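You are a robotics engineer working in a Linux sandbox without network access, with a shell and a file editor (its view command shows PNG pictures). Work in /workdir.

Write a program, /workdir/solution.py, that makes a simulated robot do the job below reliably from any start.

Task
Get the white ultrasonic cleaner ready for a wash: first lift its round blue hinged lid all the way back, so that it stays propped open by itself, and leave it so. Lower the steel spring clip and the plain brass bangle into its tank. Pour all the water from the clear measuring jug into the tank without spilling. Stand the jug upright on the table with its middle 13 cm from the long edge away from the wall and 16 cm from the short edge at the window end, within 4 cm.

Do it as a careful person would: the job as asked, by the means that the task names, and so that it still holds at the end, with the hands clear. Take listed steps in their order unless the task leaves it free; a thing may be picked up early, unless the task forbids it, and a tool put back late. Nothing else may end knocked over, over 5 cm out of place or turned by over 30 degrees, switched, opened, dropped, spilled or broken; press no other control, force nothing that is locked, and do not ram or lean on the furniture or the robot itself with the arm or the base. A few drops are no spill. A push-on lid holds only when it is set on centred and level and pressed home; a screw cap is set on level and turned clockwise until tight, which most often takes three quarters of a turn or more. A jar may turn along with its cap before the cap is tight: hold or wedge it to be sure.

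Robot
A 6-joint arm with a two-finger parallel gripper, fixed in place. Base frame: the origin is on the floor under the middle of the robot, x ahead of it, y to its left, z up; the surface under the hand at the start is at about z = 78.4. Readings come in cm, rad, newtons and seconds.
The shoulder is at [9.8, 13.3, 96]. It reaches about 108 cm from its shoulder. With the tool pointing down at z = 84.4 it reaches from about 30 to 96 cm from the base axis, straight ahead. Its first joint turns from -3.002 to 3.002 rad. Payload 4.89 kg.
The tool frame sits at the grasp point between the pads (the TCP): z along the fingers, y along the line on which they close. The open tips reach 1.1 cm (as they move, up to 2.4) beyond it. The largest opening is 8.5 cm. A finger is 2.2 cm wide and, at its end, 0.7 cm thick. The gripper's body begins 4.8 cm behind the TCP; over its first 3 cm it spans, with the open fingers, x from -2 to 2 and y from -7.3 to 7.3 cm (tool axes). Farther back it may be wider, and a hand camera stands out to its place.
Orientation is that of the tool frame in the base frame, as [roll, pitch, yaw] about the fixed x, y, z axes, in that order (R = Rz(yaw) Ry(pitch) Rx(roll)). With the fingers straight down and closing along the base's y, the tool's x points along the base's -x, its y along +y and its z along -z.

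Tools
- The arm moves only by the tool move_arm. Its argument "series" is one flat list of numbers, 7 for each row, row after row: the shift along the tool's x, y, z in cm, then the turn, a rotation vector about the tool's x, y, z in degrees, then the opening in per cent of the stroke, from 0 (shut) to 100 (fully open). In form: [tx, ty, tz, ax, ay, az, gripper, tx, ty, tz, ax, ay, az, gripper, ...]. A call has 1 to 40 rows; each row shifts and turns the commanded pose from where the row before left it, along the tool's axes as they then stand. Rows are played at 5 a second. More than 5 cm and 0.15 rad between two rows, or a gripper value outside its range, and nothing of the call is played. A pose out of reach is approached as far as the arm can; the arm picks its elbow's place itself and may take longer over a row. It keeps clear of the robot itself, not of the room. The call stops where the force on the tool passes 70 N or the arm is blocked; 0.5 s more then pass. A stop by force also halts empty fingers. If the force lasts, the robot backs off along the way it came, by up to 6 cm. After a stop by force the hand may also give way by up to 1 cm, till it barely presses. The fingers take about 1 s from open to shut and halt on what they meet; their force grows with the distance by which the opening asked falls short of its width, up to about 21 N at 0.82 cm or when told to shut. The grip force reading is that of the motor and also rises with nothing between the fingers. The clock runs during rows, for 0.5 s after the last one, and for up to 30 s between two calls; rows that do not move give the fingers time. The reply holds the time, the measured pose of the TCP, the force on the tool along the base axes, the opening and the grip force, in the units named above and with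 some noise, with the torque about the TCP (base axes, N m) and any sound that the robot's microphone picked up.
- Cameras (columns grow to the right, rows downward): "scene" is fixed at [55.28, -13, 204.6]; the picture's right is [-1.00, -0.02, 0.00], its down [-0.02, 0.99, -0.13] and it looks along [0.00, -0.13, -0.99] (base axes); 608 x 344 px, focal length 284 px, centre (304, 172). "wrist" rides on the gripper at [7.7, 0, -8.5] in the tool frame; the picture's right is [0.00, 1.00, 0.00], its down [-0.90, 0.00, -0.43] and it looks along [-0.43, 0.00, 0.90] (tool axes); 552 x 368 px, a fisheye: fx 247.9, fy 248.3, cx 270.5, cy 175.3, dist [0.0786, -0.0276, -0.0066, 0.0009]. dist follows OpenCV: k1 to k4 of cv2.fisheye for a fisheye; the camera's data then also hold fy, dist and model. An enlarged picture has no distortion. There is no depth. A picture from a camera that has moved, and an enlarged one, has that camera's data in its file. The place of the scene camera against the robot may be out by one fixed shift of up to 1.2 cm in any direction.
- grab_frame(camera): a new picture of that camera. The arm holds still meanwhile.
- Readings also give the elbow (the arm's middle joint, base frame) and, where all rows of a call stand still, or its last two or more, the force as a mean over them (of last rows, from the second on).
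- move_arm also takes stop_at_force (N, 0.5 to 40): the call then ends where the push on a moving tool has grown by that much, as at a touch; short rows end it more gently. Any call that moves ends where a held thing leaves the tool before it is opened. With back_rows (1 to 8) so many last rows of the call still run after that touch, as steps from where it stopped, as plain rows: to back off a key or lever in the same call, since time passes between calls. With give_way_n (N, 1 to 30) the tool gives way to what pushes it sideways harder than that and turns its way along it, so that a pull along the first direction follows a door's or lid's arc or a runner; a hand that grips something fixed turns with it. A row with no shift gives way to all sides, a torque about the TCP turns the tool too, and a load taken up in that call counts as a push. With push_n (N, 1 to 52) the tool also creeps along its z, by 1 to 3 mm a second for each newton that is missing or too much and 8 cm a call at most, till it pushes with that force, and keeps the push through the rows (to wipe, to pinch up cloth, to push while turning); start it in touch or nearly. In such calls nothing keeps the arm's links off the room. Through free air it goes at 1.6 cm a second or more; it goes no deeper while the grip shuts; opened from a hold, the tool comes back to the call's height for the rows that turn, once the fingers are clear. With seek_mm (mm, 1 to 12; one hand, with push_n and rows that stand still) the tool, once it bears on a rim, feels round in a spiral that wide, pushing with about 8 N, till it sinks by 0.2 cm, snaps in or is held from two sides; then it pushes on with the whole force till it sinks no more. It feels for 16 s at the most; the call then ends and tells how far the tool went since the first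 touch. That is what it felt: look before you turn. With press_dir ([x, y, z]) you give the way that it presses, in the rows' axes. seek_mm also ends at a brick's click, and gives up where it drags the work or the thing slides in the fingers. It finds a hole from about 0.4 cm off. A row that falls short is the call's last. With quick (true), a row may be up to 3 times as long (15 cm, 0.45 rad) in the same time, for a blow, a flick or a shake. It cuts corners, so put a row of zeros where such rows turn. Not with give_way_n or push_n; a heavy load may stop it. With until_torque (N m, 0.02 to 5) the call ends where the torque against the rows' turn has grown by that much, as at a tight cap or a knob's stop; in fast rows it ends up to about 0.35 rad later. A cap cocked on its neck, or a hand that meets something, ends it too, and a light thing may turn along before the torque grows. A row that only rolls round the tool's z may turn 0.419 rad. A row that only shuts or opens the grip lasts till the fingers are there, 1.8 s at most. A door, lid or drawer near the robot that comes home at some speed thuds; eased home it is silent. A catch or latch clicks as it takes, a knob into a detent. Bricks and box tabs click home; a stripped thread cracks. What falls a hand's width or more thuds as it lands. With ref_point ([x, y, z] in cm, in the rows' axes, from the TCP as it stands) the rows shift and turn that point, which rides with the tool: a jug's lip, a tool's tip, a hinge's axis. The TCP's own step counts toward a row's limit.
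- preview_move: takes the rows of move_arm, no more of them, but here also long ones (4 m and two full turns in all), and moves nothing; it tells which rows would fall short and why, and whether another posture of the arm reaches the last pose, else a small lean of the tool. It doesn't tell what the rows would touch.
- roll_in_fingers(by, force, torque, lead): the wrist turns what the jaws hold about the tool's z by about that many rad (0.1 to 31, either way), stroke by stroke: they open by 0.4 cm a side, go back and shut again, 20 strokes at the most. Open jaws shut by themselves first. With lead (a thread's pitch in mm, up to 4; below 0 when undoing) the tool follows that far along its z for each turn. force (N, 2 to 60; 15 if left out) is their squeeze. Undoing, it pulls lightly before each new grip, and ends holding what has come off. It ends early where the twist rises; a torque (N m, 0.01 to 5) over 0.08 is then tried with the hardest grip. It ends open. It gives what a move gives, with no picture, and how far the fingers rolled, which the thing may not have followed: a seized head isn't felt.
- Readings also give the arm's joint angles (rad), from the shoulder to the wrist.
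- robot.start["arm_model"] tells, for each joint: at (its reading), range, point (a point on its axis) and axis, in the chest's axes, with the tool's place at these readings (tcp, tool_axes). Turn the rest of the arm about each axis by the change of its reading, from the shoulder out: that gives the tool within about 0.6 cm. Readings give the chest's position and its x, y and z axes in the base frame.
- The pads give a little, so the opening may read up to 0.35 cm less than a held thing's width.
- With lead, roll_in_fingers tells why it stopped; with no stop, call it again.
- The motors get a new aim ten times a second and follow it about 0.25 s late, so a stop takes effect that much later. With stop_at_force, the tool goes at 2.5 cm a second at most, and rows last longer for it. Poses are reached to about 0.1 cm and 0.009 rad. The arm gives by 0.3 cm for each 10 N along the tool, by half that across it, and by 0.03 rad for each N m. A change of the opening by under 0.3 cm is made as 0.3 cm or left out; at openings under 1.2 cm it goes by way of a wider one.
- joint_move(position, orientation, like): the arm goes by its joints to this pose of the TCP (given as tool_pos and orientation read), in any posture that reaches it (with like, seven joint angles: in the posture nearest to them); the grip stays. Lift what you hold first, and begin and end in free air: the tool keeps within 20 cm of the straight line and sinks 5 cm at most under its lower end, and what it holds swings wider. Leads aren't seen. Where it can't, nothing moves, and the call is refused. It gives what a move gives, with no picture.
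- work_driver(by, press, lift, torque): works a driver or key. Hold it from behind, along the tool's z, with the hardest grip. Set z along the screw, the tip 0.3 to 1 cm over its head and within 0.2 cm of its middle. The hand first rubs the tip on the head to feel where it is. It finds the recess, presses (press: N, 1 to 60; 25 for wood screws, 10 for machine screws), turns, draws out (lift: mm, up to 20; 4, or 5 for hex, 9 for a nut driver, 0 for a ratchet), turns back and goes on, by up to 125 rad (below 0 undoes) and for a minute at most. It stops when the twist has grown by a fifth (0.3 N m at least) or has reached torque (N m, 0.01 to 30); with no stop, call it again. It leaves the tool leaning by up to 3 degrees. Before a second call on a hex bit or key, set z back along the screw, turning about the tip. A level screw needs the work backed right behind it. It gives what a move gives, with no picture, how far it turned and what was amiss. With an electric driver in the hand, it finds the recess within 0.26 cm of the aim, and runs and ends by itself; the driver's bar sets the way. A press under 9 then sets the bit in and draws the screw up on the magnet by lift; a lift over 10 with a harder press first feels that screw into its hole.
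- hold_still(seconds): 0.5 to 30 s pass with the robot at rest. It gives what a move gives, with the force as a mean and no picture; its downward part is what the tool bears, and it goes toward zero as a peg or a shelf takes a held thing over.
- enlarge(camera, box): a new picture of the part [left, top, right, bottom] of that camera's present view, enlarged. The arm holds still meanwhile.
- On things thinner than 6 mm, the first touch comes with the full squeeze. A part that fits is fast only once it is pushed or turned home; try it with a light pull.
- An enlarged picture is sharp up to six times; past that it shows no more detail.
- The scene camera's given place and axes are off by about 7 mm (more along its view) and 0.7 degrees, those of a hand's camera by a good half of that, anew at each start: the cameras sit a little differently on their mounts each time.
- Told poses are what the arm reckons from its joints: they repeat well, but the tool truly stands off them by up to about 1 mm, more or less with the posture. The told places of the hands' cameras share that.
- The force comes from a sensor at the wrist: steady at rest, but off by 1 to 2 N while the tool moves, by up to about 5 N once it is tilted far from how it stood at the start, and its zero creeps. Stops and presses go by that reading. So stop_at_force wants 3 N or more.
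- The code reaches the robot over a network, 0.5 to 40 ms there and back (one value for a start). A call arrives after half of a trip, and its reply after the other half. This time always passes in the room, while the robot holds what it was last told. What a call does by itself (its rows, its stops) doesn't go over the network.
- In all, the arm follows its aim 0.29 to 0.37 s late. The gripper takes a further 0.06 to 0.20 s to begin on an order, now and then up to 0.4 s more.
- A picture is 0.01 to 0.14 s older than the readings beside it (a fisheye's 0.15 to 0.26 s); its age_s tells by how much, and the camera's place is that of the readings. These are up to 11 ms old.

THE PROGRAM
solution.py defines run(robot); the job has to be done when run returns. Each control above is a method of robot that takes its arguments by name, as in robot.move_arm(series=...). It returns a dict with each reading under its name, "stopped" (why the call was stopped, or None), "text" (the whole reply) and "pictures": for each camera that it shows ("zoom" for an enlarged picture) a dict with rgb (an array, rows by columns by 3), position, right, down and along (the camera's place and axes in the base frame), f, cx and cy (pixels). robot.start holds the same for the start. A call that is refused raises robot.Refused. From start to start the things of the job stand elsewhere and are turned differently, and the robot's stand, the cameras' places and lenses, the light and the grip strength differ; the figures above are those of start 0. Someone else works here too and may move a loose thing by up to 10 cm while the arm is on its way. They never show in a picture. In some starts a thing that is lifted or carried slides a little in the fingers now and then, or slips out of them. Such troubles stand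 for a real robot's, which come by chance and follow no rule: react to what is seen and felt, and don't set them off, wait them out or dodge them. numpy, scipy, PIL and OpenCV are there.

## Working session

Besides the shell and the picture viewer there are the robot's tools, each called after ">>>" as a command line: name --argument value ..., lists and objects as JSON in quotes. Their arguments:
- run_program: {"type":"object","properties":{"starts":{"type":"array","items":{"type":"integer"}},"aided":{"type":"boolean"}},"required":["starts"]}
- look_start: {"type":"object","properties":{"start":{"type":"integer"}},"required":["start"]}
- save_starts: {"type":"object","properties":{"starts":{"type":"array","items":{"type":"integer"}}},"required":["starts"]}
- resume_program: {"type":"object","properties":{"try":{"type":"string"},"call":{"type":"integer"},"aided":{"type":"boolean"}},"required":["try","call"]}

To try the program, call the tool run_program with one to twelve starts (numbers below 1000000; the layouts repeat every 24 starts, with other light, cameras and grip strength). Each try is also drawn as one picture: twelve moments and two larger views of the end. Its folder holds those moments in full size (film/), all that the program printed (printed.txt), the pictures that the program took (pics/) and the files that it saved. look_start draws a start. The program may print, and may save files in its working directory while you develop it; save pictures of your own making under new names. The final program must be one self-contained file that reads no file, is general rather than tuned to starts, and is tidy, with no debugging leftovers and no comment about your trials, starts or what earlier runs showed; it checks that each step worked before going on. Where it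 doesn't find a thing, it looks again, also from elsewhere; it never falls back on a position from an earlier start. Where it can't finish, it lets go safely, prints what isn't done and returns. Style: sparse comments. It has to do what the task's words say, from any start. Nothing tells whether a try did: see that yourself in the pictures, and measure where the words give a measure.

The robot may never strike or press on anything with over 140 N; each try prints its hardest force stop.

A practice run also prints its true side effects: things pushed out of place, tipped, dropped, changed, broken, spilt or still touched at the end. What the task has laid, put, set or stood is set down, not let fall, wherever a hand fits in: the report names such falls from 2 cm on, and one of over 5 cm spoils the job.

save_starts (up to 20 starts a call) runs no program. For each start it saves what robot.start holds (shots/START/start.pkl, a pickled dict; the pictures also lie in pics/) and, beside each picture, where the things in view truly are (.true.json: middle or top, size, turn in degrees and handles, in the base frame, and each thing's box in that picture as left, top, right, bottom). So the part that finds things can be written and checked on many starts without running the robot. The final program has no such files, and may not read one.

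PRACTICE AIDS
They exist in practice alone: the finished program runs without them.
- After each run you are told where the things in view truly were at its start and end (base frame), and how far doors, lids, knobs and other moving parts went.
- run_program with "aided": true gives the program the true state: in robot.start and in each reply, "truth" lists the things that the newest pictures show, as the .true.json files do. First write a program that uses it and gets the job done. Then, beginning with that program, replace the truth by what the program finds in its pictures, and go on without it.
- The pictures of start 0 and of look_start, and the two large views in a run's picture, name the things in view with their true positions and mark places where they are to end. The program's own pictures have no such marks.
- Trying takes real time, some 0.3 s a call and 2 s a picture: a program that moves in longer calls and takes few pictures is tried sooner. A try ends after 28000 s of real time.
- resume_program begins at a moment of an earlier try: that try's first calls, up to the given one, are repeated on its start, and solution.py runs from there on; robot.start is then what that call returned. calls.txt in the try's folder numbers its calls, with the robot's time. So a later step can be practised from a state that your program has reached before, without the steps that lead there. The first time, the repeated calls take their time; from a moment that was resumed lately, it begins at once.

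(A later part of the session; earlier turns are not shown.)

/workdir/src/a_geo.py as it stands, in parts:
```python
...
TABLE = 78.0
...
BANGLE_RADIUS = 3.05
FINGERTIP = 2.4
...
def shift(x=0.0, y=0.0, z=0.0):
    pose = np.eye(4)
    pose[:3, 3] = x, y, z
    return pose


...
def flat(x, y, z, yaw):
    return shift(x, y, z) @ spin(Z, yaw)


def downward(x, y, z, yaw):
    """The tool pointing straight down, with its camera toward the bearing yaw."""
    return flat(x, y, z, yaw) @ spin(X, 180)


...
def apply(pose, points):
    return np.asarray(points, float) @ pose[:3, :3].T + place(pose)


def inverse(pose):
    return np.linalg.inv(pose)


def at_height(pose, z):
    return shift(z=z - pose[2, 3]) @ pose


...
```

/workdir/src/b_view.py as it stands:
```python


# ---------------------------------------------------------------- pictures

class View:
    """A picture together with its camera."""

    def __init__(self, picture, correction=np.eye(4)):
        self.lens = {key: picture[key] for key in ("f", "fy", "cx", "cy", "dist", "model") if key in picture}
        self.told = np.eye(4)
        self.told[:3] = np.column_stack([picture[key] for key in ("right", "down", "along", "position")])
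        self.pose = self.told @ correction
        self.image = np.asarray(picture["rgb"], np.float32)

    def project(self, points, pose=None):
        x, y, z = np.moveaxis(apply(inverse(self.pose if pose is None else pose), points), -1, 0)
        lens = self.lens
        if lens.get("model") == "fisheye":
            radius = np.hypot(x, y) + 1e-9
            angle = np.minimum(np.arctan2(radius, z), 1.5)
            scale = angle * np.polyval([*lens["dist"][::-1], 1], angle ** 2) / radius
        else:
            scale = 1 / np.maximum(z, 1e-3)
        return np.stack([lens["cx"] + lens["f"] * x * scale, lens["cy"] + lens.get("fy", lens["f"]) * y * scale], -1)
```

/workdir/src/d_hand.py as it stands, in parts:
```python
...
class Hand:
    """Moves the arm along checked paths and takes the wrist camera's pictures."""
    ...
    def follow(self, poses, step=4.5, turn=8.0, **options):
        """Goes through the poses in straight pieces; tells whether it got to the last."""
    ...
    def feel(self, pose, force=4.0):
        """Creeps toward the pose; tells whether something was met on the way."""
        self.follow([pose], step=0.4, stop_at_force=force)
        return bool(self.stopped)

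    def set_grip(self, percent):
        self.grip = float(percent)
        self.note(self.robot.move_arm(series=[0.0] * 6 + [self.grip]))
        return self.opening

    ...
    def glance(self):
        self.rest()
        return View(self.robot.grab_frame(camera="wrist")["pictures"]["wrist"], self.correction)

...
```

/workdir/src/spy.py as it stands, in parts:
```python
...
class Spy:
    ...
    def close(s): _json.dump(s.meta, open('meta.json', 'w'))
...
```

```bash
cd /workdir && cat > dev/x4.py <<'E'

def run(robot):
    r=Spy(robot); robot.start['pictures']=r.grab_frame(camera='wrist')['pictures']
    h=Hand(r); h.grip=35
    def rep(t):
        J=r.T['brass bangle']; print(t,'t',r.state['t'],h.opening,J['centre'],np.round(apply(inverse(h.pose),J['centre']),1),J['tilt'],h.stopped and h.stopped[:50])
    cl=flat(68.5,27.5,78,45); over=cl@downward(.6,2.1,15,180)
    for k in range(3):
        h.set_grip(35); h.follow([at_height(h.pose,97)]); h.glance(); B=r.T['brass bangle']['centre']
        g=flat(*B[:2],TABLE,135)@downward(BANGLE_RADIUS,0,FINGERTIP,90)
        h.follow([shift(z=12)@g,shift(z=1)@g]); h.feel(shift(z=-1)@g); h.set_grip(0); rep('grip z %.2f'%h.pose[2,3])
        if h.follow([at_height(h.pose,93),over,at_height(over,89)]): break
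    h.feel(at_height(over,84)); rep('tank'); h.set_grip(25); h.follow([at_height(over,105)]); rep('end')
    r.close()
E
cat src/a_geo.py src/b_view.py src/d_hand.py src/spy.py dev/x4.py > solution.py; grep -n "left the tool" runs/014_start9/log.txt | cut -c1-80; sed -n '1,3p;100,125p' runs/014_start9/calls.txt | tr '\n' ';'
```

```text
21:  [12 move_arm t156.9 [42.28, 10.48, 90.0] op 0.00] stopped: stopped in row 4
35:  [22 move_arm t169.6 [35.3, 17.48, 89.91] op 0.00] stopped: stopped in row 7
62:  [38 move_arm t195.3 [35.21, 17.42, 90.05] op 0.00] stopped: stopped in row 
101:  [60 move_arm t233.8 [41.09, 11.73, 90.01] op 0.00] stopped: stopped in row
115:  [70 move_arm t246.2 [59.38, 16.75, 95.12] op 0.00] stopped: stopped in row
1 3.1 s move_arm;2 4.2 s hold_still;3 4.2 s grab_frame;100 139.1 s grab_frame;101 140.1 s hold_still;102 140.1 s enlarge;103 141.4 s move_arm;104 142.4 s hold_still;105 142.4 s grab_frame;106 143.4 s move_arm;107 144.5 s move_arm;108 145.5 s hold_still;109 145.5 s grab_frame;110 147.0 s move_arm;111 148.6 s move_arm;112 150.3 s move_arm;113 151.3 s move_arm;114 153.4 s move_arm;115 155.5 s move_arm;116 156.9 s move_arm;117 158.8 s move_arm;118 159.7 s move_arm;119 160.7 s hold_still;120 160.7 s grab_frame;121 162.3 s move_arm;122 163.8 s move_arm;123 165.3 s move_arm;124 166.2 s move_arm;125 167.6 s move_arm;
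```

>>> resume_program --try "runs/014_start9" --call 117 --aided true

```text
start 9: the program ran to its end; ended at 176 s after 12 calls; force stops 0; side effects: none; picture: runs/016_start9/film.png
truly, at the start (base frame, cm): lid of the ultrasonic cleaner middle [68.5, 27.5, 89.0], turned to -0.0 degrees (shut 0.0, open 102.0); ultrasonic cleaner middle [67.6, 26.6, 83.3], turned -45.0 degrees; brass bangle middle [52.5, 0.4, 78.4], turned -29.0 degrees; water jug middle [94.8, 15.5, 85.2], turned 75.0 degrees; work table middle [33.6, 61.9, 39.0], turned -45.0 degrees
truly, at the end (base frame, cm): lid of the ultrasonic cleaner middle [75.5, 34.5, 97.2], turned to 102.0 degrees (shut 0.0, open 102.0); ultrasonic cleaner middle [67.6, 26.6, 83.3], turned -45.0 degrees; water jug middle [94.8, 15.5, 85.2], turned 75.0 degrees; work table middle [33.6, 61.9, 39.0], turned -45.0 degrees; jaw of the spring clip middle [68.9, 26.1, 83.7], turned to -0.0 degrees (shut 0.0, open 32.0); start key of the ultrasonic cleaner middle [61.7, 20.8, 83.1], slid to -0.0 (shut 0.0, open 0.2); lid middle [71.1, 8.8, 87.4], turned -45.0 degrees; bead scale tare button middle [49.1, 29.3, 80.3], slid to -0.0 (shut 0.0, open 0.2); jar of wooden beads middle [71.1, 8.8, 82.9], turned -45.0 degrees; bead scale middle [51.3, 39.2, 79.3], turned -45.0 degrees; lid middle [77.8, 2.1, 87.4], turned -45.0 degrees; bead spoon middle [72.1, 49.5, 79.1], turned 45.0 degrees; ultrasonic cleaner cord middle [87.1, 43.2, 78.8]; half strung turquoise bangle middle [63.4, 53.5, 78.8], turned -45.0 degrees; jar of turquoise glass beads middle [77.8, 2.1, 82.9], turned -45.0 degrees; banded hank of black cord middle [44.2, 57.8, 80.9], turned -45.0 degrees
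truly, parts that move: lid of the ultrasonic cleaner turns from 0 (shut) to 102 (open) degrees: -0 at the start, -0 to 102 on the way, 102 at the end; bead scale tare button slides from 0 (shut) to 2 (open) mm: -0 at the start, -0 to -0 on the way, -0 at the end; jaw of the spring clip turns from 0 (shut) to 32 (open) degrees: -0 at the start, -0 to -0 on the way, -0 at the end; start key of the ultrasonic cleaner slides from 0 (shut) to 2 (open) mm: -0 at the start, -0 to -0 on the way, -0 at the end
grip z 80.40 t 167.2 0.91 [36.6, 17.6, 78.4] [ 0.  -2.9  2. ] 0 None
tank t 172.8 0.91 [69.5, 27.4, 84.1] [-0.  -2.9  2.1] 0 stopped in row 10: the force on the tool changed b
end t 175.8 2.16 [69.9, 27.2, 83.7] [-0.2 -3.5 21.4] 14 None
```

```bash
cd /workdir && ls && wc -l src/*.py dev/*.py && cat src/a_geo.py src/b_view.py
```

```text
dev
pics
runs
shots
solution.py
src
start0
summ.py
  151 src/a_geo.py
  242 src/aided_task.py
   24 src/b_view.py
  125 src/d_hand.py
   35 src/spy.py
  104 dev/base.py
   21 dev/data.py
   20 dev/e1.py
   45 dev/e2.py
   24 dev/e3.py
   23 dev/e4.py
   23 dev/e5.py
   17 dev/held.py
   21 dev/k1.py
   76 dev/ov.py
   10 dev/sheet.py
    8 dev/t1.py
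   33 dev/t2.py
   13 dev/t3.py
    9 dev/t4.py
    6 dev/t5.py
   18 dev/t6.py
   29 dev/t7.py
   17 dev/x1.py
   20 dev/x2.py
   13 dev/x3.py
   14 dev/x4.py
 1141 total
"""Gets the ultrasonic cleaner ready for a wash.

Lengths are in cm and angles in degrees, save the arm's joints. Poses are 4x4 matrices in the base frame.
"""
import itertools

import cv2
import numpy as np
from scipy.optimize import least_squares
from scipy.spatial.transform import Rotation

X, Y, Z = np.eye(3)
TABLE = 78.0
JUG_GOAL = (13.0, 16.0)

# The cleaner's frame lies on the table under the tank's middle, x toward the hinge.
LID_RADIUS, LID_HEIGHT, LID_SWING = 7.62, 10.9, 102.0
HINGE = np.array([8.1, 0.0, 11.1])
TANK_RADIUS, TANK_RIM, TANK_FLOOR = 6.15, 10.7, 4.4
# The jug's frame lies at the middle of its foot, x toward the spout.
JUG_HEIGHT, JUG_RIM, JUG_FOOT, JUG_LIP = 14.4, 5.95, 5.1, 7.2
BANGLE_RADIUS = 3.05

FINGERTIP = 2.4
CAMERA_PLACE = np.array([7.7, 0.0, -8.5])
CAMERA_TILT = 25.5


class Failed(Exception):
    """A step could not be done."""


# ---------------------------------------------------------------- geometry

def unit(v):
    return np.asarray(v, float) / np.linalg.norm(v)


def wrap(angle):
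    return (angle + 180.0) % 360.0 - 180.0


def bearing(v):
    return np.degrees(np.arctan2(v[1], v[0]))


def shift(x=0.0, y=0.0, z=0.0):
    pose = np.eye(4)
    pose[:3, 3] = x, y, z
    return pose


def spin(axis, angle):
    pose = np.eye(4)
    pose[:3, :3] = Rotation.from_rotvec(np.radians(angle) * np.asarray(axis)).as_matrix()
    return pose


def flat(x, y, z, yaw):
    return shift(x, y, z) @ spin(Z, yaw)


def downward(x, y, z, yaw):
    """The tool pointing straight down, with its camera toward the bearing yaw."""
    return flat(x, y, z, yaw) @ spin(X, 180)


def place(pose):
    return pose[:3, 3]


def yaw_of(pose):
    return bearing(pose[:3, 0])


def apply(pose, points):
    return np.asarray(points, float) @ pose[:3, :3].T + place(pose)


def inverse(pose):
    return np.linalg.inv(pose)


def at_height(pose, z):
    return shift(z=z - pose[2, 3]) @ pose


def apart(a, b):
    return np.linalg.norm(place(a)[:2] - place(b)[:2])


def rotvec(a, b):
    return Rotation.from_matrix(a[:3, :3].T @ b[:3, :3]).as_rotvec()


def between(a, b, step, turn):
    """Evenly spaced poses after a, up to and including b."""
    way, swing = place(b) - place(a), np.degrees(rotvec(a, b))
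    count = int(np.ceil(max(np.linalg.norm(way) / step, np.linalg.norm(swing) / turn, 1e-6)))
    return [shift(*way * k / count) @ a @ spin(swing, k / count) for k in range(1, count + 1)]


# ---------------------------------------------------------------- the arm

UPPER_ARM, FOREARM, WRIST_SIDE, WRIST_LINK, HAND_LENGTH = 42.5, 39.2, 13.4, 10.0, 24.2
SHOULDER = np.array([6.0, 0.0, 96.0])
JOINT_LOW = np.array([-2.9, -1.6, 0.2, -1.05, 0.2, -2.95])
JOINT_HIGH = np.array([2.9, 1.9, 2.73, 4.65, 2.9, 2.95])
# Balls that cover the hand: their place in the tool frame, and radius.
HAND_BALLS = np.array([[0, 1.8, -1, 1.5], [0, -1.8, -1, 1.5], [0, 4.4, -6.6, 2.4], [0, -4.4, -6.6, 2.4],
                       [0, 0, -12, 4.6], [0, 0, -17, 4.6], [0, 0, -25, 6.5], [7.7, 0, -10, 3.2]])


def joints_for(pose):
    """The joint angles that reach a tool pose, or None."""
    x, y, z = pose[:3, :3].T
    wrist = place(pose) - HAND_LENGTH * z - SHOULDER
    span = np.hypot(wrist[0], wrist[1])
    if span < WRIST_SIDE + 1:
        return None
    q1 = np.arctan2(wrist[1], wrist[0]) - np.arcsin(WRIST_SIDE / span)
    ahead, left = np.array([np.cos(q1), np.sin(q1), 0]), np.array([-np.sin(q1), np.cos(q1), 0])
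    pitch = np.arctan2(-z @ ahead, -z[2])
    link = np.cos(pitch) * ahead - np.sin(pitch) * Z
    out, up = (wrist - WRIST_LINK * link) @ ahead, (wrist - WRIST_LINK * link)[2]
    bend = (out ** 2 + up ** 2 - UPPER_ARM ** 2 - FOREARM ** 2) / (2 * UPPER_ARM * FOREARM)
    if abs(bend) > 1:
        return None
    q3 = np.arccos(bend)
    q2 = np.arctan2(out, up) - np.arctan2(FOREARM * np.sin(q3), UPPER_ARM + FOREARM * bend)
    q4 = (q2 + q3 - pitch + 1.3) % (2 * np.pi) - 1.3
    return np.array([q1, q2, q3, q4, np.arccos(np.clip(z @ left, -1, 1)), np.arctan2(y @ link, -x @ link)])


def slack(poses):
    """How far the joints stay from their limits along a dense path; negative where it can't be followed."""
    joints = [joints_for(pose) for pose in poses]
    if any(q is None for q in joints):
        return -1.0
    joints = np.array(joints)
    if len(joints) > 1 and np.abs(np.diff(joints, axis=0)).max() > 2.0:
        return -1.0
    return float(np.minimum(joints - JOINT_LOW, JOINT_HIGH - joints).min())


def reach(pose):
    return np.linalg.norm(place(pose)[:2] - SHOULDER[:2])


def outward(point):
    return bearing(np.asarray(point)[:2] - SHOULDER[:2])


# ---------------------------------------------------------------- pictures

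class View:
    """A picture together with its camera."""

    def __init__(self, picture, correction=np.eye(4)):
        self.lens = {key: picture[key] for key in ("f", "fy", "cx", "cy", "dist", "model") if key in picture}
        self.told = np.eye(4)
        self.told[:3] = np.column_stack([picture[key] for key in ("right", "down", "along", "position")])
        self.pose = self.told @ correction
        self.image = np.asarray(picture["rgb"], np.float32)

    def project(self, points, pose=None):
        x, y, z = np.moveaxis(apply(inverse(self.pose if pose is None else pose), points), -1, 0)
        lens = self.lens
        if lens.get("model") == "fisheye":
            radius = np.hypot(x, y) + 1e-9
            angle = np.minimum(np.arctan2(radius, z), 1.5)
            scale = angle * np.polyval([*lens["dist"][::-1], 1], angle ** 2) / radius
        else:
            scale = 1 / np.maximum(z, 1e-3)
        return np.stack([lens["cx"] + lens["f"] * x * scale, lens["cy"] + lens.get("fy", lens["f"]) * y * scale], -1)
```

```bash
cd /workdir && cat src/d_hand.py src/spy.py
```

```text
# ---------------------------------------------------------------- the hand

CAMERA_MOUNT = shift(*CAMERA_PLACE) @ spin(Y, -CAMERA_TILT) @ spin(Z, 90)


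class Hand:
    """Moves the arm along checked paths and takes the wrist camera's pictures."""

    def __init__(self, robot):
        self.robot = robot
        self.grip = 100.0
        self.correction = np.eye(4)
        self.obstacles = []
        self.fisheye = View(robot.start["pictures"]["wrist"])
        self.note(robot.start)

    def note(self, reply):
        self.pose = shift(*reply["tool_pos"])
        self.pose[:3, :3] = Rotation.from_euler("xyz", reply["orientation"]).as_matrix()
        self.opening, self.stopped = reply["opening"], reply["stopped"]
        return reply

    def follow(self, poses, step=4.5, turn=8.0, **options):
        """Goes through the poses in straight pieces; tells whether it got to the last."""
        path = [self.pose]
        for pose in poses:
            path += between(path[-1], pose, step, turn)
        rows = [[*place(inverse(a) @ b), *np.degrees(rotvec(a, b)), self.grip] for a, b in zip(path, path[1:])]
        for first in range(0, len(rows), 40):
            self.note(self.robot.move_arm(series=np.ravel(rows[first:first + 40]).tolist(), **options))
            if self.stopped:
                return False
        miss = np.linalg.norm(place(self.pose) - place(poses[-1]))
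        return miss < 1.0 and np.linalg.norm(rotvec(self.pose, poses[-1])) < 0.06

    def feel(self, pose, force=4.0):
        """Creeps toward the pose; tells whether something was met on the way."""
        self.follow([pose], step=0.4, stop_at_force=force)
        return bool(self.stopped)

    def set_grip(self, percent):
        self.grip = float(percent)
        self.note(self.robot.move_arm(series=[0.0] * 6 + [self.grip]))
        return self.opening

    def rest(self, seconds=0.5):
        return self.note(self.robot.hold_still(seconds=seconds))

    def clearance(self, poses, balls=HAND_BALLS):
        """The least room between the known obstacles and the balls as they ride on the poses."""
        centres = np.concatenate([apply(pose, balls[:, :3]) for pose in poses])
        radii = np.tile(balls[:, 3], len(poses))
        room = np.linalg.norm(centres[:, :2] - SHOULDER[:2], axis=1) - 11.0
        for pose, radius, height in self.obstacles:
            local = apply(inverse(pose), centres)
            beside = np.hypot(local[:, 0], local[:, 1]) - radius
            over = np.maximum(local[:, 2] - height, -local[:, 2])
            room = np.minimum(room, np.hypot(np.maximum(beside, 0), np.maximum(over, 0)))
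        return float((room - radii).min())

    def allows(self, poses, room=1.0):
        return slack(poses) > 0 and self.clearance(poses) > room

    def route(self, start, goal, height):
        """A path that crosses at the height or above, or None."""
        a, b = (at_height(pose, max(pose[2, 3], height)) for pose in (start, goal))
        high = [shift(*unit([*(SHOULDER - place(pose))[:2], 0]) * max(0, reach(pose) - 68))
                @ at_height(pose, max(pose[2, 3], TABLE + 36)) for pose in (a, b)]
        for stops in ([a, b], [a, high[1], b], [a, high[0], b], [a, *high, b], [*high]):
            path = [start]
            for stop in stops + [goal]:
                path += sweep(path[-1], stop)
            room = min(1.5, self.clearance([start]) - 0.3, self.clearance([goal]) - 0.3)
            if slack(path[1:]) > min(0, slack([start]) - 0.02) > -1 and self.clearance(path) > room:
                return path[1:]
        return None

    def travel(self, goal, height=TABLE + 21):
        path = self.route(self.pose, goal, height)
        return path is not None and self.follow(path, step=4.9, turn=8.5)

    def glance(self):
        self.rest()
        return View(self.robot.grab_frame(camera="wrist")["pictures"]["wrist"], self.correction)

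    def look(self, point, radius):
        """An enlarged picture of what lies within the radius round the point."""
        self.rest()
        camera = self.pose @ CAMERA_MOUNT
        size = self.fisheye.image.shape[1::-1]
        half = np.clip(self.fisheye.lens["f"] * np.arctan(radius / np.linalg.norm(point - place(camera))), 40, 170)
        middle = np.clip(self.fisheye.project(point, camera), half, np.array(size) - half)
        box = [int(edge) for edge in (*(middle - half), *(middle + half))]
        return View(self.robot.enlarge(camera="wrist", box=box)["pictures"]["zoom"], self.correction)


def sweep(a, b):
    """Like between, but it keeps off the robot's foot and rolls the way that the last joint allows."""
    qa, qb = joints_for(a), joints_for(b)
    if qa is None or qb is None:
        return [b]
    count = int(np.ceil(max(np.linalg.norm(place(b) - place(a)) / 3.5, np.abs(qb - qa).max() / 0.11,
                            np.linalg.norm(rotvec(a, b)) / 0.11, 1)))
    path = []
    for part in np.arange(1, count) / count:
        pose = shift(*part * (place(b) - place(a))) @ a @ spin(np.degrees(rotvec(a, b)), part)
        axis = unit((1 - part) * a[:3, 2] + part * b[:3, 2])
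        side = unit(np.cross(axis, pose[:3, 0]))
        pose[:3, :3] = np.column_stack([np.cross(side, axis), side, axis])
        short = min(reach(a), reach(b), 42.0) - reach(pose)
        pose = shift(*unit([*(place(pose) - SHOULDER)[:2], 0]) * max(short, 0)) @ pose
        q = joints_for(pose)
        path.append(pose if q is None else pose @ spin(Z, np.degrees((1 - part) * qa[5] + part * qb[5] - q[5])))
    return path + [b]


def viewpoint(point, distance, yaw, lean=0.0):
    """The tool pose from which the camera, turned toward the bearing yaw, looks at the point.

    With no lean the tool is upright; a lean swings the camera out toward that bearing.
    """
    camera = downward(*point, yaw) @ spin(Y, -lean - CAMERA_TILT) @ shift(z=-distance) @ spin(Z, 90)
    return camera @ inverse(CAMERA_MOUNT)


import json as _json
_LOG = open('log.txt', 'w'); _TAG = ['']
def LOG(*a):
    line = ' '.join(str(np.round(x, 2)) if isinstance(x, (float, np.ndarray)) else str(x) for x in a)
    _LOG.write(line + '\n'); _LOG.flush()
    if any(w in line for w in ('!!', 'MOVED', 'LOST', 'NOT IN', 'STOP')): print(line[:150])
def TAG(t): _TAG[0] = t
class Spy:
    def __init__(s, robot):
        s.r = robot; s.start = robot.start; s.Refused = robot.Refused; s.T = {}; s.n = 0; s.meta = []; s.last = {}; s.state = robot.start
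        s.take(robot.start, 'start')
    def close(s): _json.dump(s.meta, open('meta.json', 'w'))
    def take(s, rep, name):
        if 'tool_pos' in rep: s.state = rep
        for t in rep.get('truth') or []:
            t = dict(t); old = s.T.get(t['name'])
            t['c0'] = old['c0'] if old else t['centre']; s.T[t['name']] = t
        pose = shift(*s.state['tool_pos']); pose[:3, :3] = Rotation.from_euler('xyz', s.state['orientation']).as_matrix()
        line = '  [%d %s t%.1f %s op %.2f]' % (s.n, name + ':' + _TAG[0] if rep.get('pictures') else name, s.state['t'], s.state['tool_pos'], s.state['opening'])
        if rep.get('stopped'): line += ' stopped: ' + rep['stopped']
        for k in rep:
            if 'joints allow' not in k and 'times;' not in k and k not in ('stopped','text','t','tool_pos','orientation','ft_force','torque','opening','grip_force','joint angles','elbow','chest position','chest axes','pictures','arm_model','truth','taken','mean force'): line += ' %s=%s' % (k, rep[k])
        for t in rep.get('truth') or []:
            if t['name'] in ('spring clip', 'brass bangle', 'water jug', 'lid of the ultrasonic cleaner', 'ultrasonic cleaner'):
                now = (t['centre'], t.get('yaw'), t.get('tilt'), t.get('now'))
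                if s.last.get(t['name']) != now:
                    line += '\n        %s %s yaw %s tilt %s now %s | in tool %s' % (t['name'][:14], *now, np.round(apply(inverse(pose), t['centre']), 1)); s.last[t['name']] = now
        _LOG.write(line + '\n'); _LOG.flush()
        if rep.get('pictures'): s.meta.append(dict(n=s.n, tag=_TAG[0], kind=list(rep['pictures']), pose=pose.tolist(), opening=s.state['opening'], truth={k: dict(v) for k, v in s.T.items()}, shown=[t['name'] for t in rep.get('truth') or []]))
        s.n += 1
        return rep
    def __getattr__(s, name):
        return lambda **kw: s.take(getattr(s.r, name)(**kw), name)
```

```bash
cd /workdir && cat src/aided_task.py
```

```text
JUG_BALLS = np.array([[0, 0, 5.6, 5.6], [0, 0, 11, 6.3], [-8.5, 0, 11, 2.5], [-8.5, 0, 7, 2.5], [6, 0, 13.5, 1.5]])
JUG_LIFT = 13.5

def rim_grasp(angle, lean, side, depth=2.8):
    return (spin(Z, angle) @ shift(JUG_RIM - 0.06 * depth, 0, JUG_HEIGHT - depth) @ spin(Y, 3.5) @ spin(X, lean)
            @ downward(0, 0, 0, 90 * side))

def pouring(cleaner, heading, tilt):
    back = np.interp(tilt, [0, 55], [5, 2.0])
    height = np.interp(tilt, [0, 30, 55, 75], [JUG_HEIGHT + JUG_LIFT, 22.5, 16.7, 13.5])
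    return cleaner @ shift(-0.7) @ spin(Z, heading) @ shift(-back, 0, height) @ spin(Y, tilt) @ shift(-JUG_LIP, 0, -JUG_HEIGHT)

def upright_path(stops, swing):
    """Upright poses through the stops; the whole swing in yaw is made after the second stop's start"""
    points = [place(stops[0])]
    for stop in stops[1:]:
        count = int(np.ceil(max(np.linalg.norm(place(stop) - points[-1]) / 3.0, 1)))
        points += list(np.linspace(points[-1], place(stop), count + 1)[1:])
    points = np.array(points)
    run = np.concatenate([[0], np.cumsum(np.linalg.norm(np.diff(points[:, :2], axis=0), axis=1))])
    start = min(10.0, run[-1] / 3)
    part = np.clip((run - start) / max(run[-1] - start, 1e-6), 0, 1)
    return [flat(*p, yaw_of(stops[0]) + swing * k) for p, k in zip(points, part)]

class Job:
    def __init__(self, robot):
        self.robot = robot
        self.hand = Hand(robot)

    def t_cleaner(self):
        T = self.robot.T
        return flat(*T['lid of the ultrasonic cleaner']['c0'][:2], TABLE, T['ultrasonic cleaner']['yaw'] + 90)
    def t_clip(self):
        J = self.robot.T['spring clip']
        return flat(*J['centre'][:2], J['foot_top_z'][0], J['yaw'] + 90) @ shift(0.2, -0.4) @ spin(Z, -12)
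    def t_bangle(self):
        B = self.robot.T['brass bangle']; return flat(*B['centre'][:2], B['foot_top_z'][0], 0)
    def t_jug(self):
        J = self.robot.T['water jug']; return flat(*J['centre'][:2], TABLE, J['yaw'] + 180) @ shift(1.4)
    def t_table(self):
        J = self.robot.T['work table']; return flat(*J['centre'][:2], TABLE, J['yaw'] + 90) @ shift(-42.5, -90)

    def go(self, pose, **kw):
        ok = self.hand.travel(pose, **kw)
        if not ok: LOG('!! travel failed', np.round(place(pose), 1), joints_for(pose), self.hand.stopped)
        return ok

    def find_cleaner(self):
        hand = self.hand
        self.cleaner = self.t_cleaner()
        self.table = self.t_table()
        lid = apply(self.cleaner, [0, 0, LID_HEIGHT]); home = outward(lid) + 180
        for k, (distance, yaw, lean) in enumerate([(40, 0, 0), (25, -80, 0), (27, 0, 15), (25, 80, 0), (32, 80, -15), (25, -160, 0)]):
            self.go(viewpoint(lid, distance, home + yaw, lean))
            TAG('lid%d' % k)
            if k == 0: hand.glance()
            hand.look(lid, 12.5)
        hand.obstacles = [(self.cleaner, LID_RADIUS, LID_HEIGHT), (self.cleaner @ shift(-7), 6.0, 6.0)]

    def survey(self):
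        hand = self.hand
        for k, y in enumerate((-34, -4, 28, 60)):
            spot = apply(self.cleaner, [-14, y, 0])
            for pull in range(0, 30, 3):
                pose = viewpoint(spot, 47, yaw_of(self.cleaner) + 90, -12)
                pose = shift(*apply(self.cleaner, [-pull, 0, 0]) - place(self.cleaner)) @ pose
                if slack([pose]) > 0.05: break
            self.go(pose); TAG('survey%d' % k); hand.glance()
            for x in (-31, 5): hand.look(apply(self.cleaner, [x, y, 0]), 21)

    def open_lid(self):
        hand = self.hand
        def tab(angle, back=0.0):
            point = apply(self.cleaner @ shift(*HINGE) @ spin(Y, angle), [-17.05, 0, -0.05])
            return downward(*point, yaw_of(self.cleaner) + 180) @ spin(Y, angle / 4 - 40) @ shift(0.4, 0, -1.9 - back)
        for attempt in range(3):
            hand.set_grip(55)
            self.go(tab(0, 6)); TAG('tab'); hand.look(apply(self.cleaner, [-3, 0, LID_HEIGHT]), 9)
            LOG('feel', hand.feel(tab(0), 5)); LOG('tab grip', hand.set_grip(0))
            ok = hand.follow([tab(a) for a in [*np.linspace(0, 96, 33)[1:], 98, 99.5, 101, 102]]); LOG('lid force', hand.rest()['mean force'])
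            LOG('lid swung', ok, hand.opening, hand.stopped)
            hand.set_grip(55); hand.follow([hand.pose @ shift(z=-6)])
            hand.obstacles.append((self.cleaner @ shift(*HINGE) @ spin(Y, LID_SWING) @ shift(-8.6, 0, -0.8), 8.2, 1.0))
            hand.set_grip(100)
            self.go(viewpoint(apply(self.cleaner, [2, 0, 15]), 36, yaw_of(self.cleaner) + 180, 15)); TAG('open'); hand.look(apply(self.cleaner, [2, 0, 15]), 15)
            if self.robot.T['lid of the ultrasonic cleaner']['now'] > 95: return
        raise Failed('lid')

    def see_tank(self, tag):
        self.hand.set_grip(100)
        mouth = apply(self.cleaner, [0, 0, 8])
        self.go(viewpoint(mouth, 30, yaw_of(self.cleaner) + 180, -10)); TAG(tag); self.hand.look(mouth, 9)

    def small_grasps(self, name, thing):
        if name == 'clip':
            return [thing @ downward(1.6, 0, FINGERTIP, yaw) for yaw in (180, 0)]
        base = flat(*place(thing), yaw_of(self.cleaner))
        return [base @ spin(Z, a) @ downward(BANGLE_RADIUS, 0, FINGERTIP, 90 * s) for a, s in
                [(90, 1), (60, 1), (120, 1), (30, 1), (0, 1), (-30, 1), (-60, 1)]]

    def put_in(self, name):
        hand = self.hand; truth = self.t_clip if name == 'clip' else self.t_bangle
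        for attempt in range(5):
            thing = truth()
            grasp = next((g for g in self.small_grasps(name, thing) if hand.allows([g, shift(z=14) @ g])), None)
            if grasp is None: raise Failed('no grasp')
            hand.set_grip(55 if name == 'clip' else 35)
            self.go(shift(z=14) @ grasp); TAG(name + '_hi'); hand.glance(); hand.look(place(thing), 8)
            if apart(truth(), thing) > 0.5: LOG('MOVED at hi'); continue
            hand.follow([shift(z=4) @ grasp]); TAG(name + '_lo'); hand.look(place(thing), 6)
            if apart(truth(), thing) > 0.5: LOG('MOVED at lo'); continue
            hand.follow([shift(z=1.5) @ grasp])
            met = hand.feel(shift(z=-1) @ grasp); LOG('touch', met, hand.pose[2, 3] - grasp[2, 3])
            hand.follow([shift(z=0.3) @ hand.pose])
            LOG(name, 'grip', hand.set_grip(0))
            held = inverse(hand.pose) @ thing
            ok = hand.follow([shift(z=3) @ hand.pose], step=1.5); LOG('lift', ok, hand.opening)
            ok = ok and hand.follow([at_height(hand.pose, TABLE + 17)], step=3)
            TAG(name + '_held'); hand.look(apply(hand.pose, [1, 0, 2]), 6)
            if not ok or hand.opening < 0.5: LOG('LOST at lift'); hand.set_grip(60); hand.travel(at_height(hand.pose, TABLE + 25)); TAG(name + '_lost'); hand.glance(); continue
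            if name == 'clip': over = self.cleaner @ downward(1.7, -0.5, 17, 180)
            else: over = self.cleaner @ downward(0.6, 2.1, 17, 180)
            x, y, _ = place(inverse(self.cleaner) @ hand.pose)
            ok = True
            if x > -1: ok = self.go(self.cleaner @ downward(-1, np.clip(y, -20, 20), 17, 180), height=TABLE + 17)
            ok = ok and self.go(over, height=TABLE + 17)
            TAG(name + '_over'); hand.look(apply(self.cleaner, [0, 0, 10.7]), 9)
            if not ok or hand.opening < 0.5: LOG('LOST in carry'); hand.set_grip(60); hand.travel(at_height(hand.pose, TABLE + 35)); TAG(name + '_lost'); hand.glance(); continue
            hand.follow([at_height(over, TABLE + 14)])
            met = hand.feel(at_height(over, TABLE + TANK_FLOOR + FINGERTIP - 0.6)); LOG('tank touch', met, hand.pose[2, 3], hand.opening)
            hand.follow([shift(z=0.15) @ hand.pose])
            hand.set_grip(42 if name == 'clip' else 25)
            hand.follow([over], step=2.5)
            self.see_tank(name + '_in')
            T = self.robot.T['spring clip' if name == 'clip' else 'brass bangle']
            if np.linalg.norm(np.array(T['centre'][:2]) - place(self.cleaner)[:2]) < 5 and T['centre'][2] < 88: return
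            LOG('NOT IN')
        raise Failed(name)

    def jug_carry(self, jug, goal, grasp, via=()):
        stops = [jug, shift(z=JUG_LIFT) @ jug, *via, at_height(goal, TABLE + JUG_LIFT)]
        swing = wrap(yaw_of(goal) - yaw_of(jug))
        best = (-1.0, None)
        for way in (swing, swing - np.sign(swing) * 360):
            path = upright_path(stops, way)
            tools = [p @ grasp for p in path]
            s = slack(tools + [goal @ grasp])
            if s > 0 and self.hand.clearance(tools) > 1.0 and self.hand.clearance(path[5:], JUG_BALLS) > 1.0:
                return s, path
        return best

    def plan_pour(self, jug):
        best = (0.15, None)
        for lean, heading in itertools.product((28, 20), (-90, -100)):
            grasp = rim_grasp(-90, lean, -1)
            s = slack([pouring(self.cleaner, heading, t) @ grasp for t in range(0, 111, 10)])
            y = place(inverse(self.cleaner) @ jug)[1]
            via = [self.cleaner @ shift(-8, np.clip(y, -20, 20), JUG_LIFT)]
            s2, path = self.jug_carry(jug, pouring(self.cleaner, heading, 0), grasp, via)
            if min(s, s2, 0.3) > best[0]: best = (min(s, s2, 0.3), (grasp, heading, path))
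        return best[1]

    def plan_stage(self, jug):
        spot = self.table @ flat(14, 30, 0, -90)
        best = (-9, None)
        for angle, lean, side in itertools.product((-130, -110, -90, -65, 65, 90, 110, 130), (0, -15, 15, -30, 30), (1, -1)):
            grasp = rim_grasp(angle, lean, side)
            if slack([jug @ grasp, shift(z=JUG_LIFT) @ jug @ grasp]) <= 0: continue
            for turn in (0, -35, 35):
                s, path = self.jug_carry(jug, spot @ spin(Z, turn), grasp)
                score = min(s, 0.4) - abs(lean) / 300 - abs(abs(angle) - 90) / 400 - abs(turn) / 500
                if path and score > best[0]: best = (score, (grasp, path)); LOGV = (angle, lean, side, turn, s)
        LOG('stage plan', LOGV)
        return best[1]

    def see_jug(self, jug, tag):
        hand = self.hand; hand.set_grip(100)
        mid = apply(jug, [0, 0, 9]); home = outward(mid) + 180
        for k, (yaw, lean) in enumerate([(0, -10), (-45, 10), (45, 10)]):
            for more in range(0, 40, 5):
                pose = viewpoint(mid, 36, home + yaw, lean + more)
                if slack([pose]) > 0.05: break
            self.go(pose); TAG('%s%d' % (tag, k))
            if k == 0: hand.glance()
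            hand.look(mid, 14)

    def take_jug(self, jug, grasp):
        hand = self.hand; hand.set_grip(55)
        pose = jug @ grasp
        self.go(shift(z=7) @ pose); TAG('jug_pre'); hand.glance()
        if apart(self.t_jug(), jug) > 0.8: LOG('MOVED at jug pre'); return False
        met = hand.feel(pose); f0 = hand.rest(1.0)
        LOG('jug grip', met, hand.set_grip(0)); TAG('jug_shut'); hand.glance()
        ok = hand.follow([shift(z=2) @ pose], step=0.7); f1 = hand.rest(1.0)
        LOG('jug lift', ok, hand.opening, f0['text'][-200:] if False else '', np.array(f1['mean force']) - f0['mean force'], np.array(f1['torque']) - f0['torque'])
        TAG('jug_held'); hand.glance()
        if not ok or hand.opening < 0.3: LOG('LOST jug'); hand.set_grip(55); hand.follow([shift(z=8) @ pose]); return False
        return True

    def set_jug(self, goal, grasp):
        hand = self.hand
        hand.follow([shift(z=2.5) @ goal @ grasp], step=2.5); TAG('jug_down'); hand.glance(); f0 = hand.rest(1.0)
        met = hand.feel(shift(z=-1) @ goal @ grasp, 3.5); LOG('jug down', met, hand.pose[2, 3] - (goal @ grasp)[2, 3])
        hand.set_grip(50); hand.follow([shift(z=7) @ hand.pose], step=2.5); f1 = hand.rest(1.0)
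        LOG('weight', np.array(f1['mean force']) - f0['mean force'])

    def do_jug(self):
        hand = self.hand
        for attempt in range(6):
            self.see_jug(self.t_jug(), 'jug')
            jug = self.t_jug()
            plan = self.plan_pour(jug); LOG('direct', plan is not None)
            if plan is None:
                grasp, path = self.plan_stage(jug)
                if not self.take_jug(jug, grasp): continue
                ok = hand.follow([p @ grasp for p in path[1:]], step=3.2, turn=6); LOG('carried', ok); TAG('jug_carried'); hand.glance()
                self.set_jug(at_height(path[-1], TABLE), grasp)
                continue
            grasp, heading, path = plan
            if not self.take_jug(jug, grasp): continue
            ok = hand.follow([p @ grasp for p in path[1:]], step=3.2, turn=6); LOG('carried', ok); TAG('pour0'); hand.glance()
            for tilts in (np.arange(3, 46, 3), np.arange(46, 76, 0.75), np.arange(76, 95, 0.75), np.arange(95, 117, 2)):
                ok = hand.follow([pouring(self.cleaner, heading, t) @ grasp for t in tilts]); r = hand.rest(0.5); LOG('tilt', tilts[-1], ok, r['mean force'], r['torque']); TAG('pour%d' % tilts[-1]); hand.glance()
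            hand.rest(2)
            hand.follow([pouring(self.cleaner, heading, t) @ grasp for t in np.arange(110, -1, -5)]); TAG('poured'); hand.glance()
            goal = self.table @ flat(JUG_GOAL[0], JUG_GOAL[1] - 0.7, 0, -90)
            start = pouring(self.cleaner, heading, 0)
            path = upright_path([start, self.cleaner @ shift(-14, 10, JUG_LIFT), shift(z=JUG_LIFT) @ goal], wrap(yaw_of(goal) - yaw_of(start)))
            ok = hand.follow([p @ grasp for p in path[1:]], step=3.2, turn=6); LOG('carried', ok)
            self.set_jug(goal, grasp)
            self.see_jug(goal, 'end')
            return

def run(robot):
    job = Job(Spy(robot))
    try:
        job.find_cleaner(); job.survey(); job.open_lid(); job.see_tank('tank'); job.put_in('clip'); job.put_in('bangle'); job.do_jug()
    except Failed as e:
        LOG('!! FAILED', e)
    job.robot.close()
```

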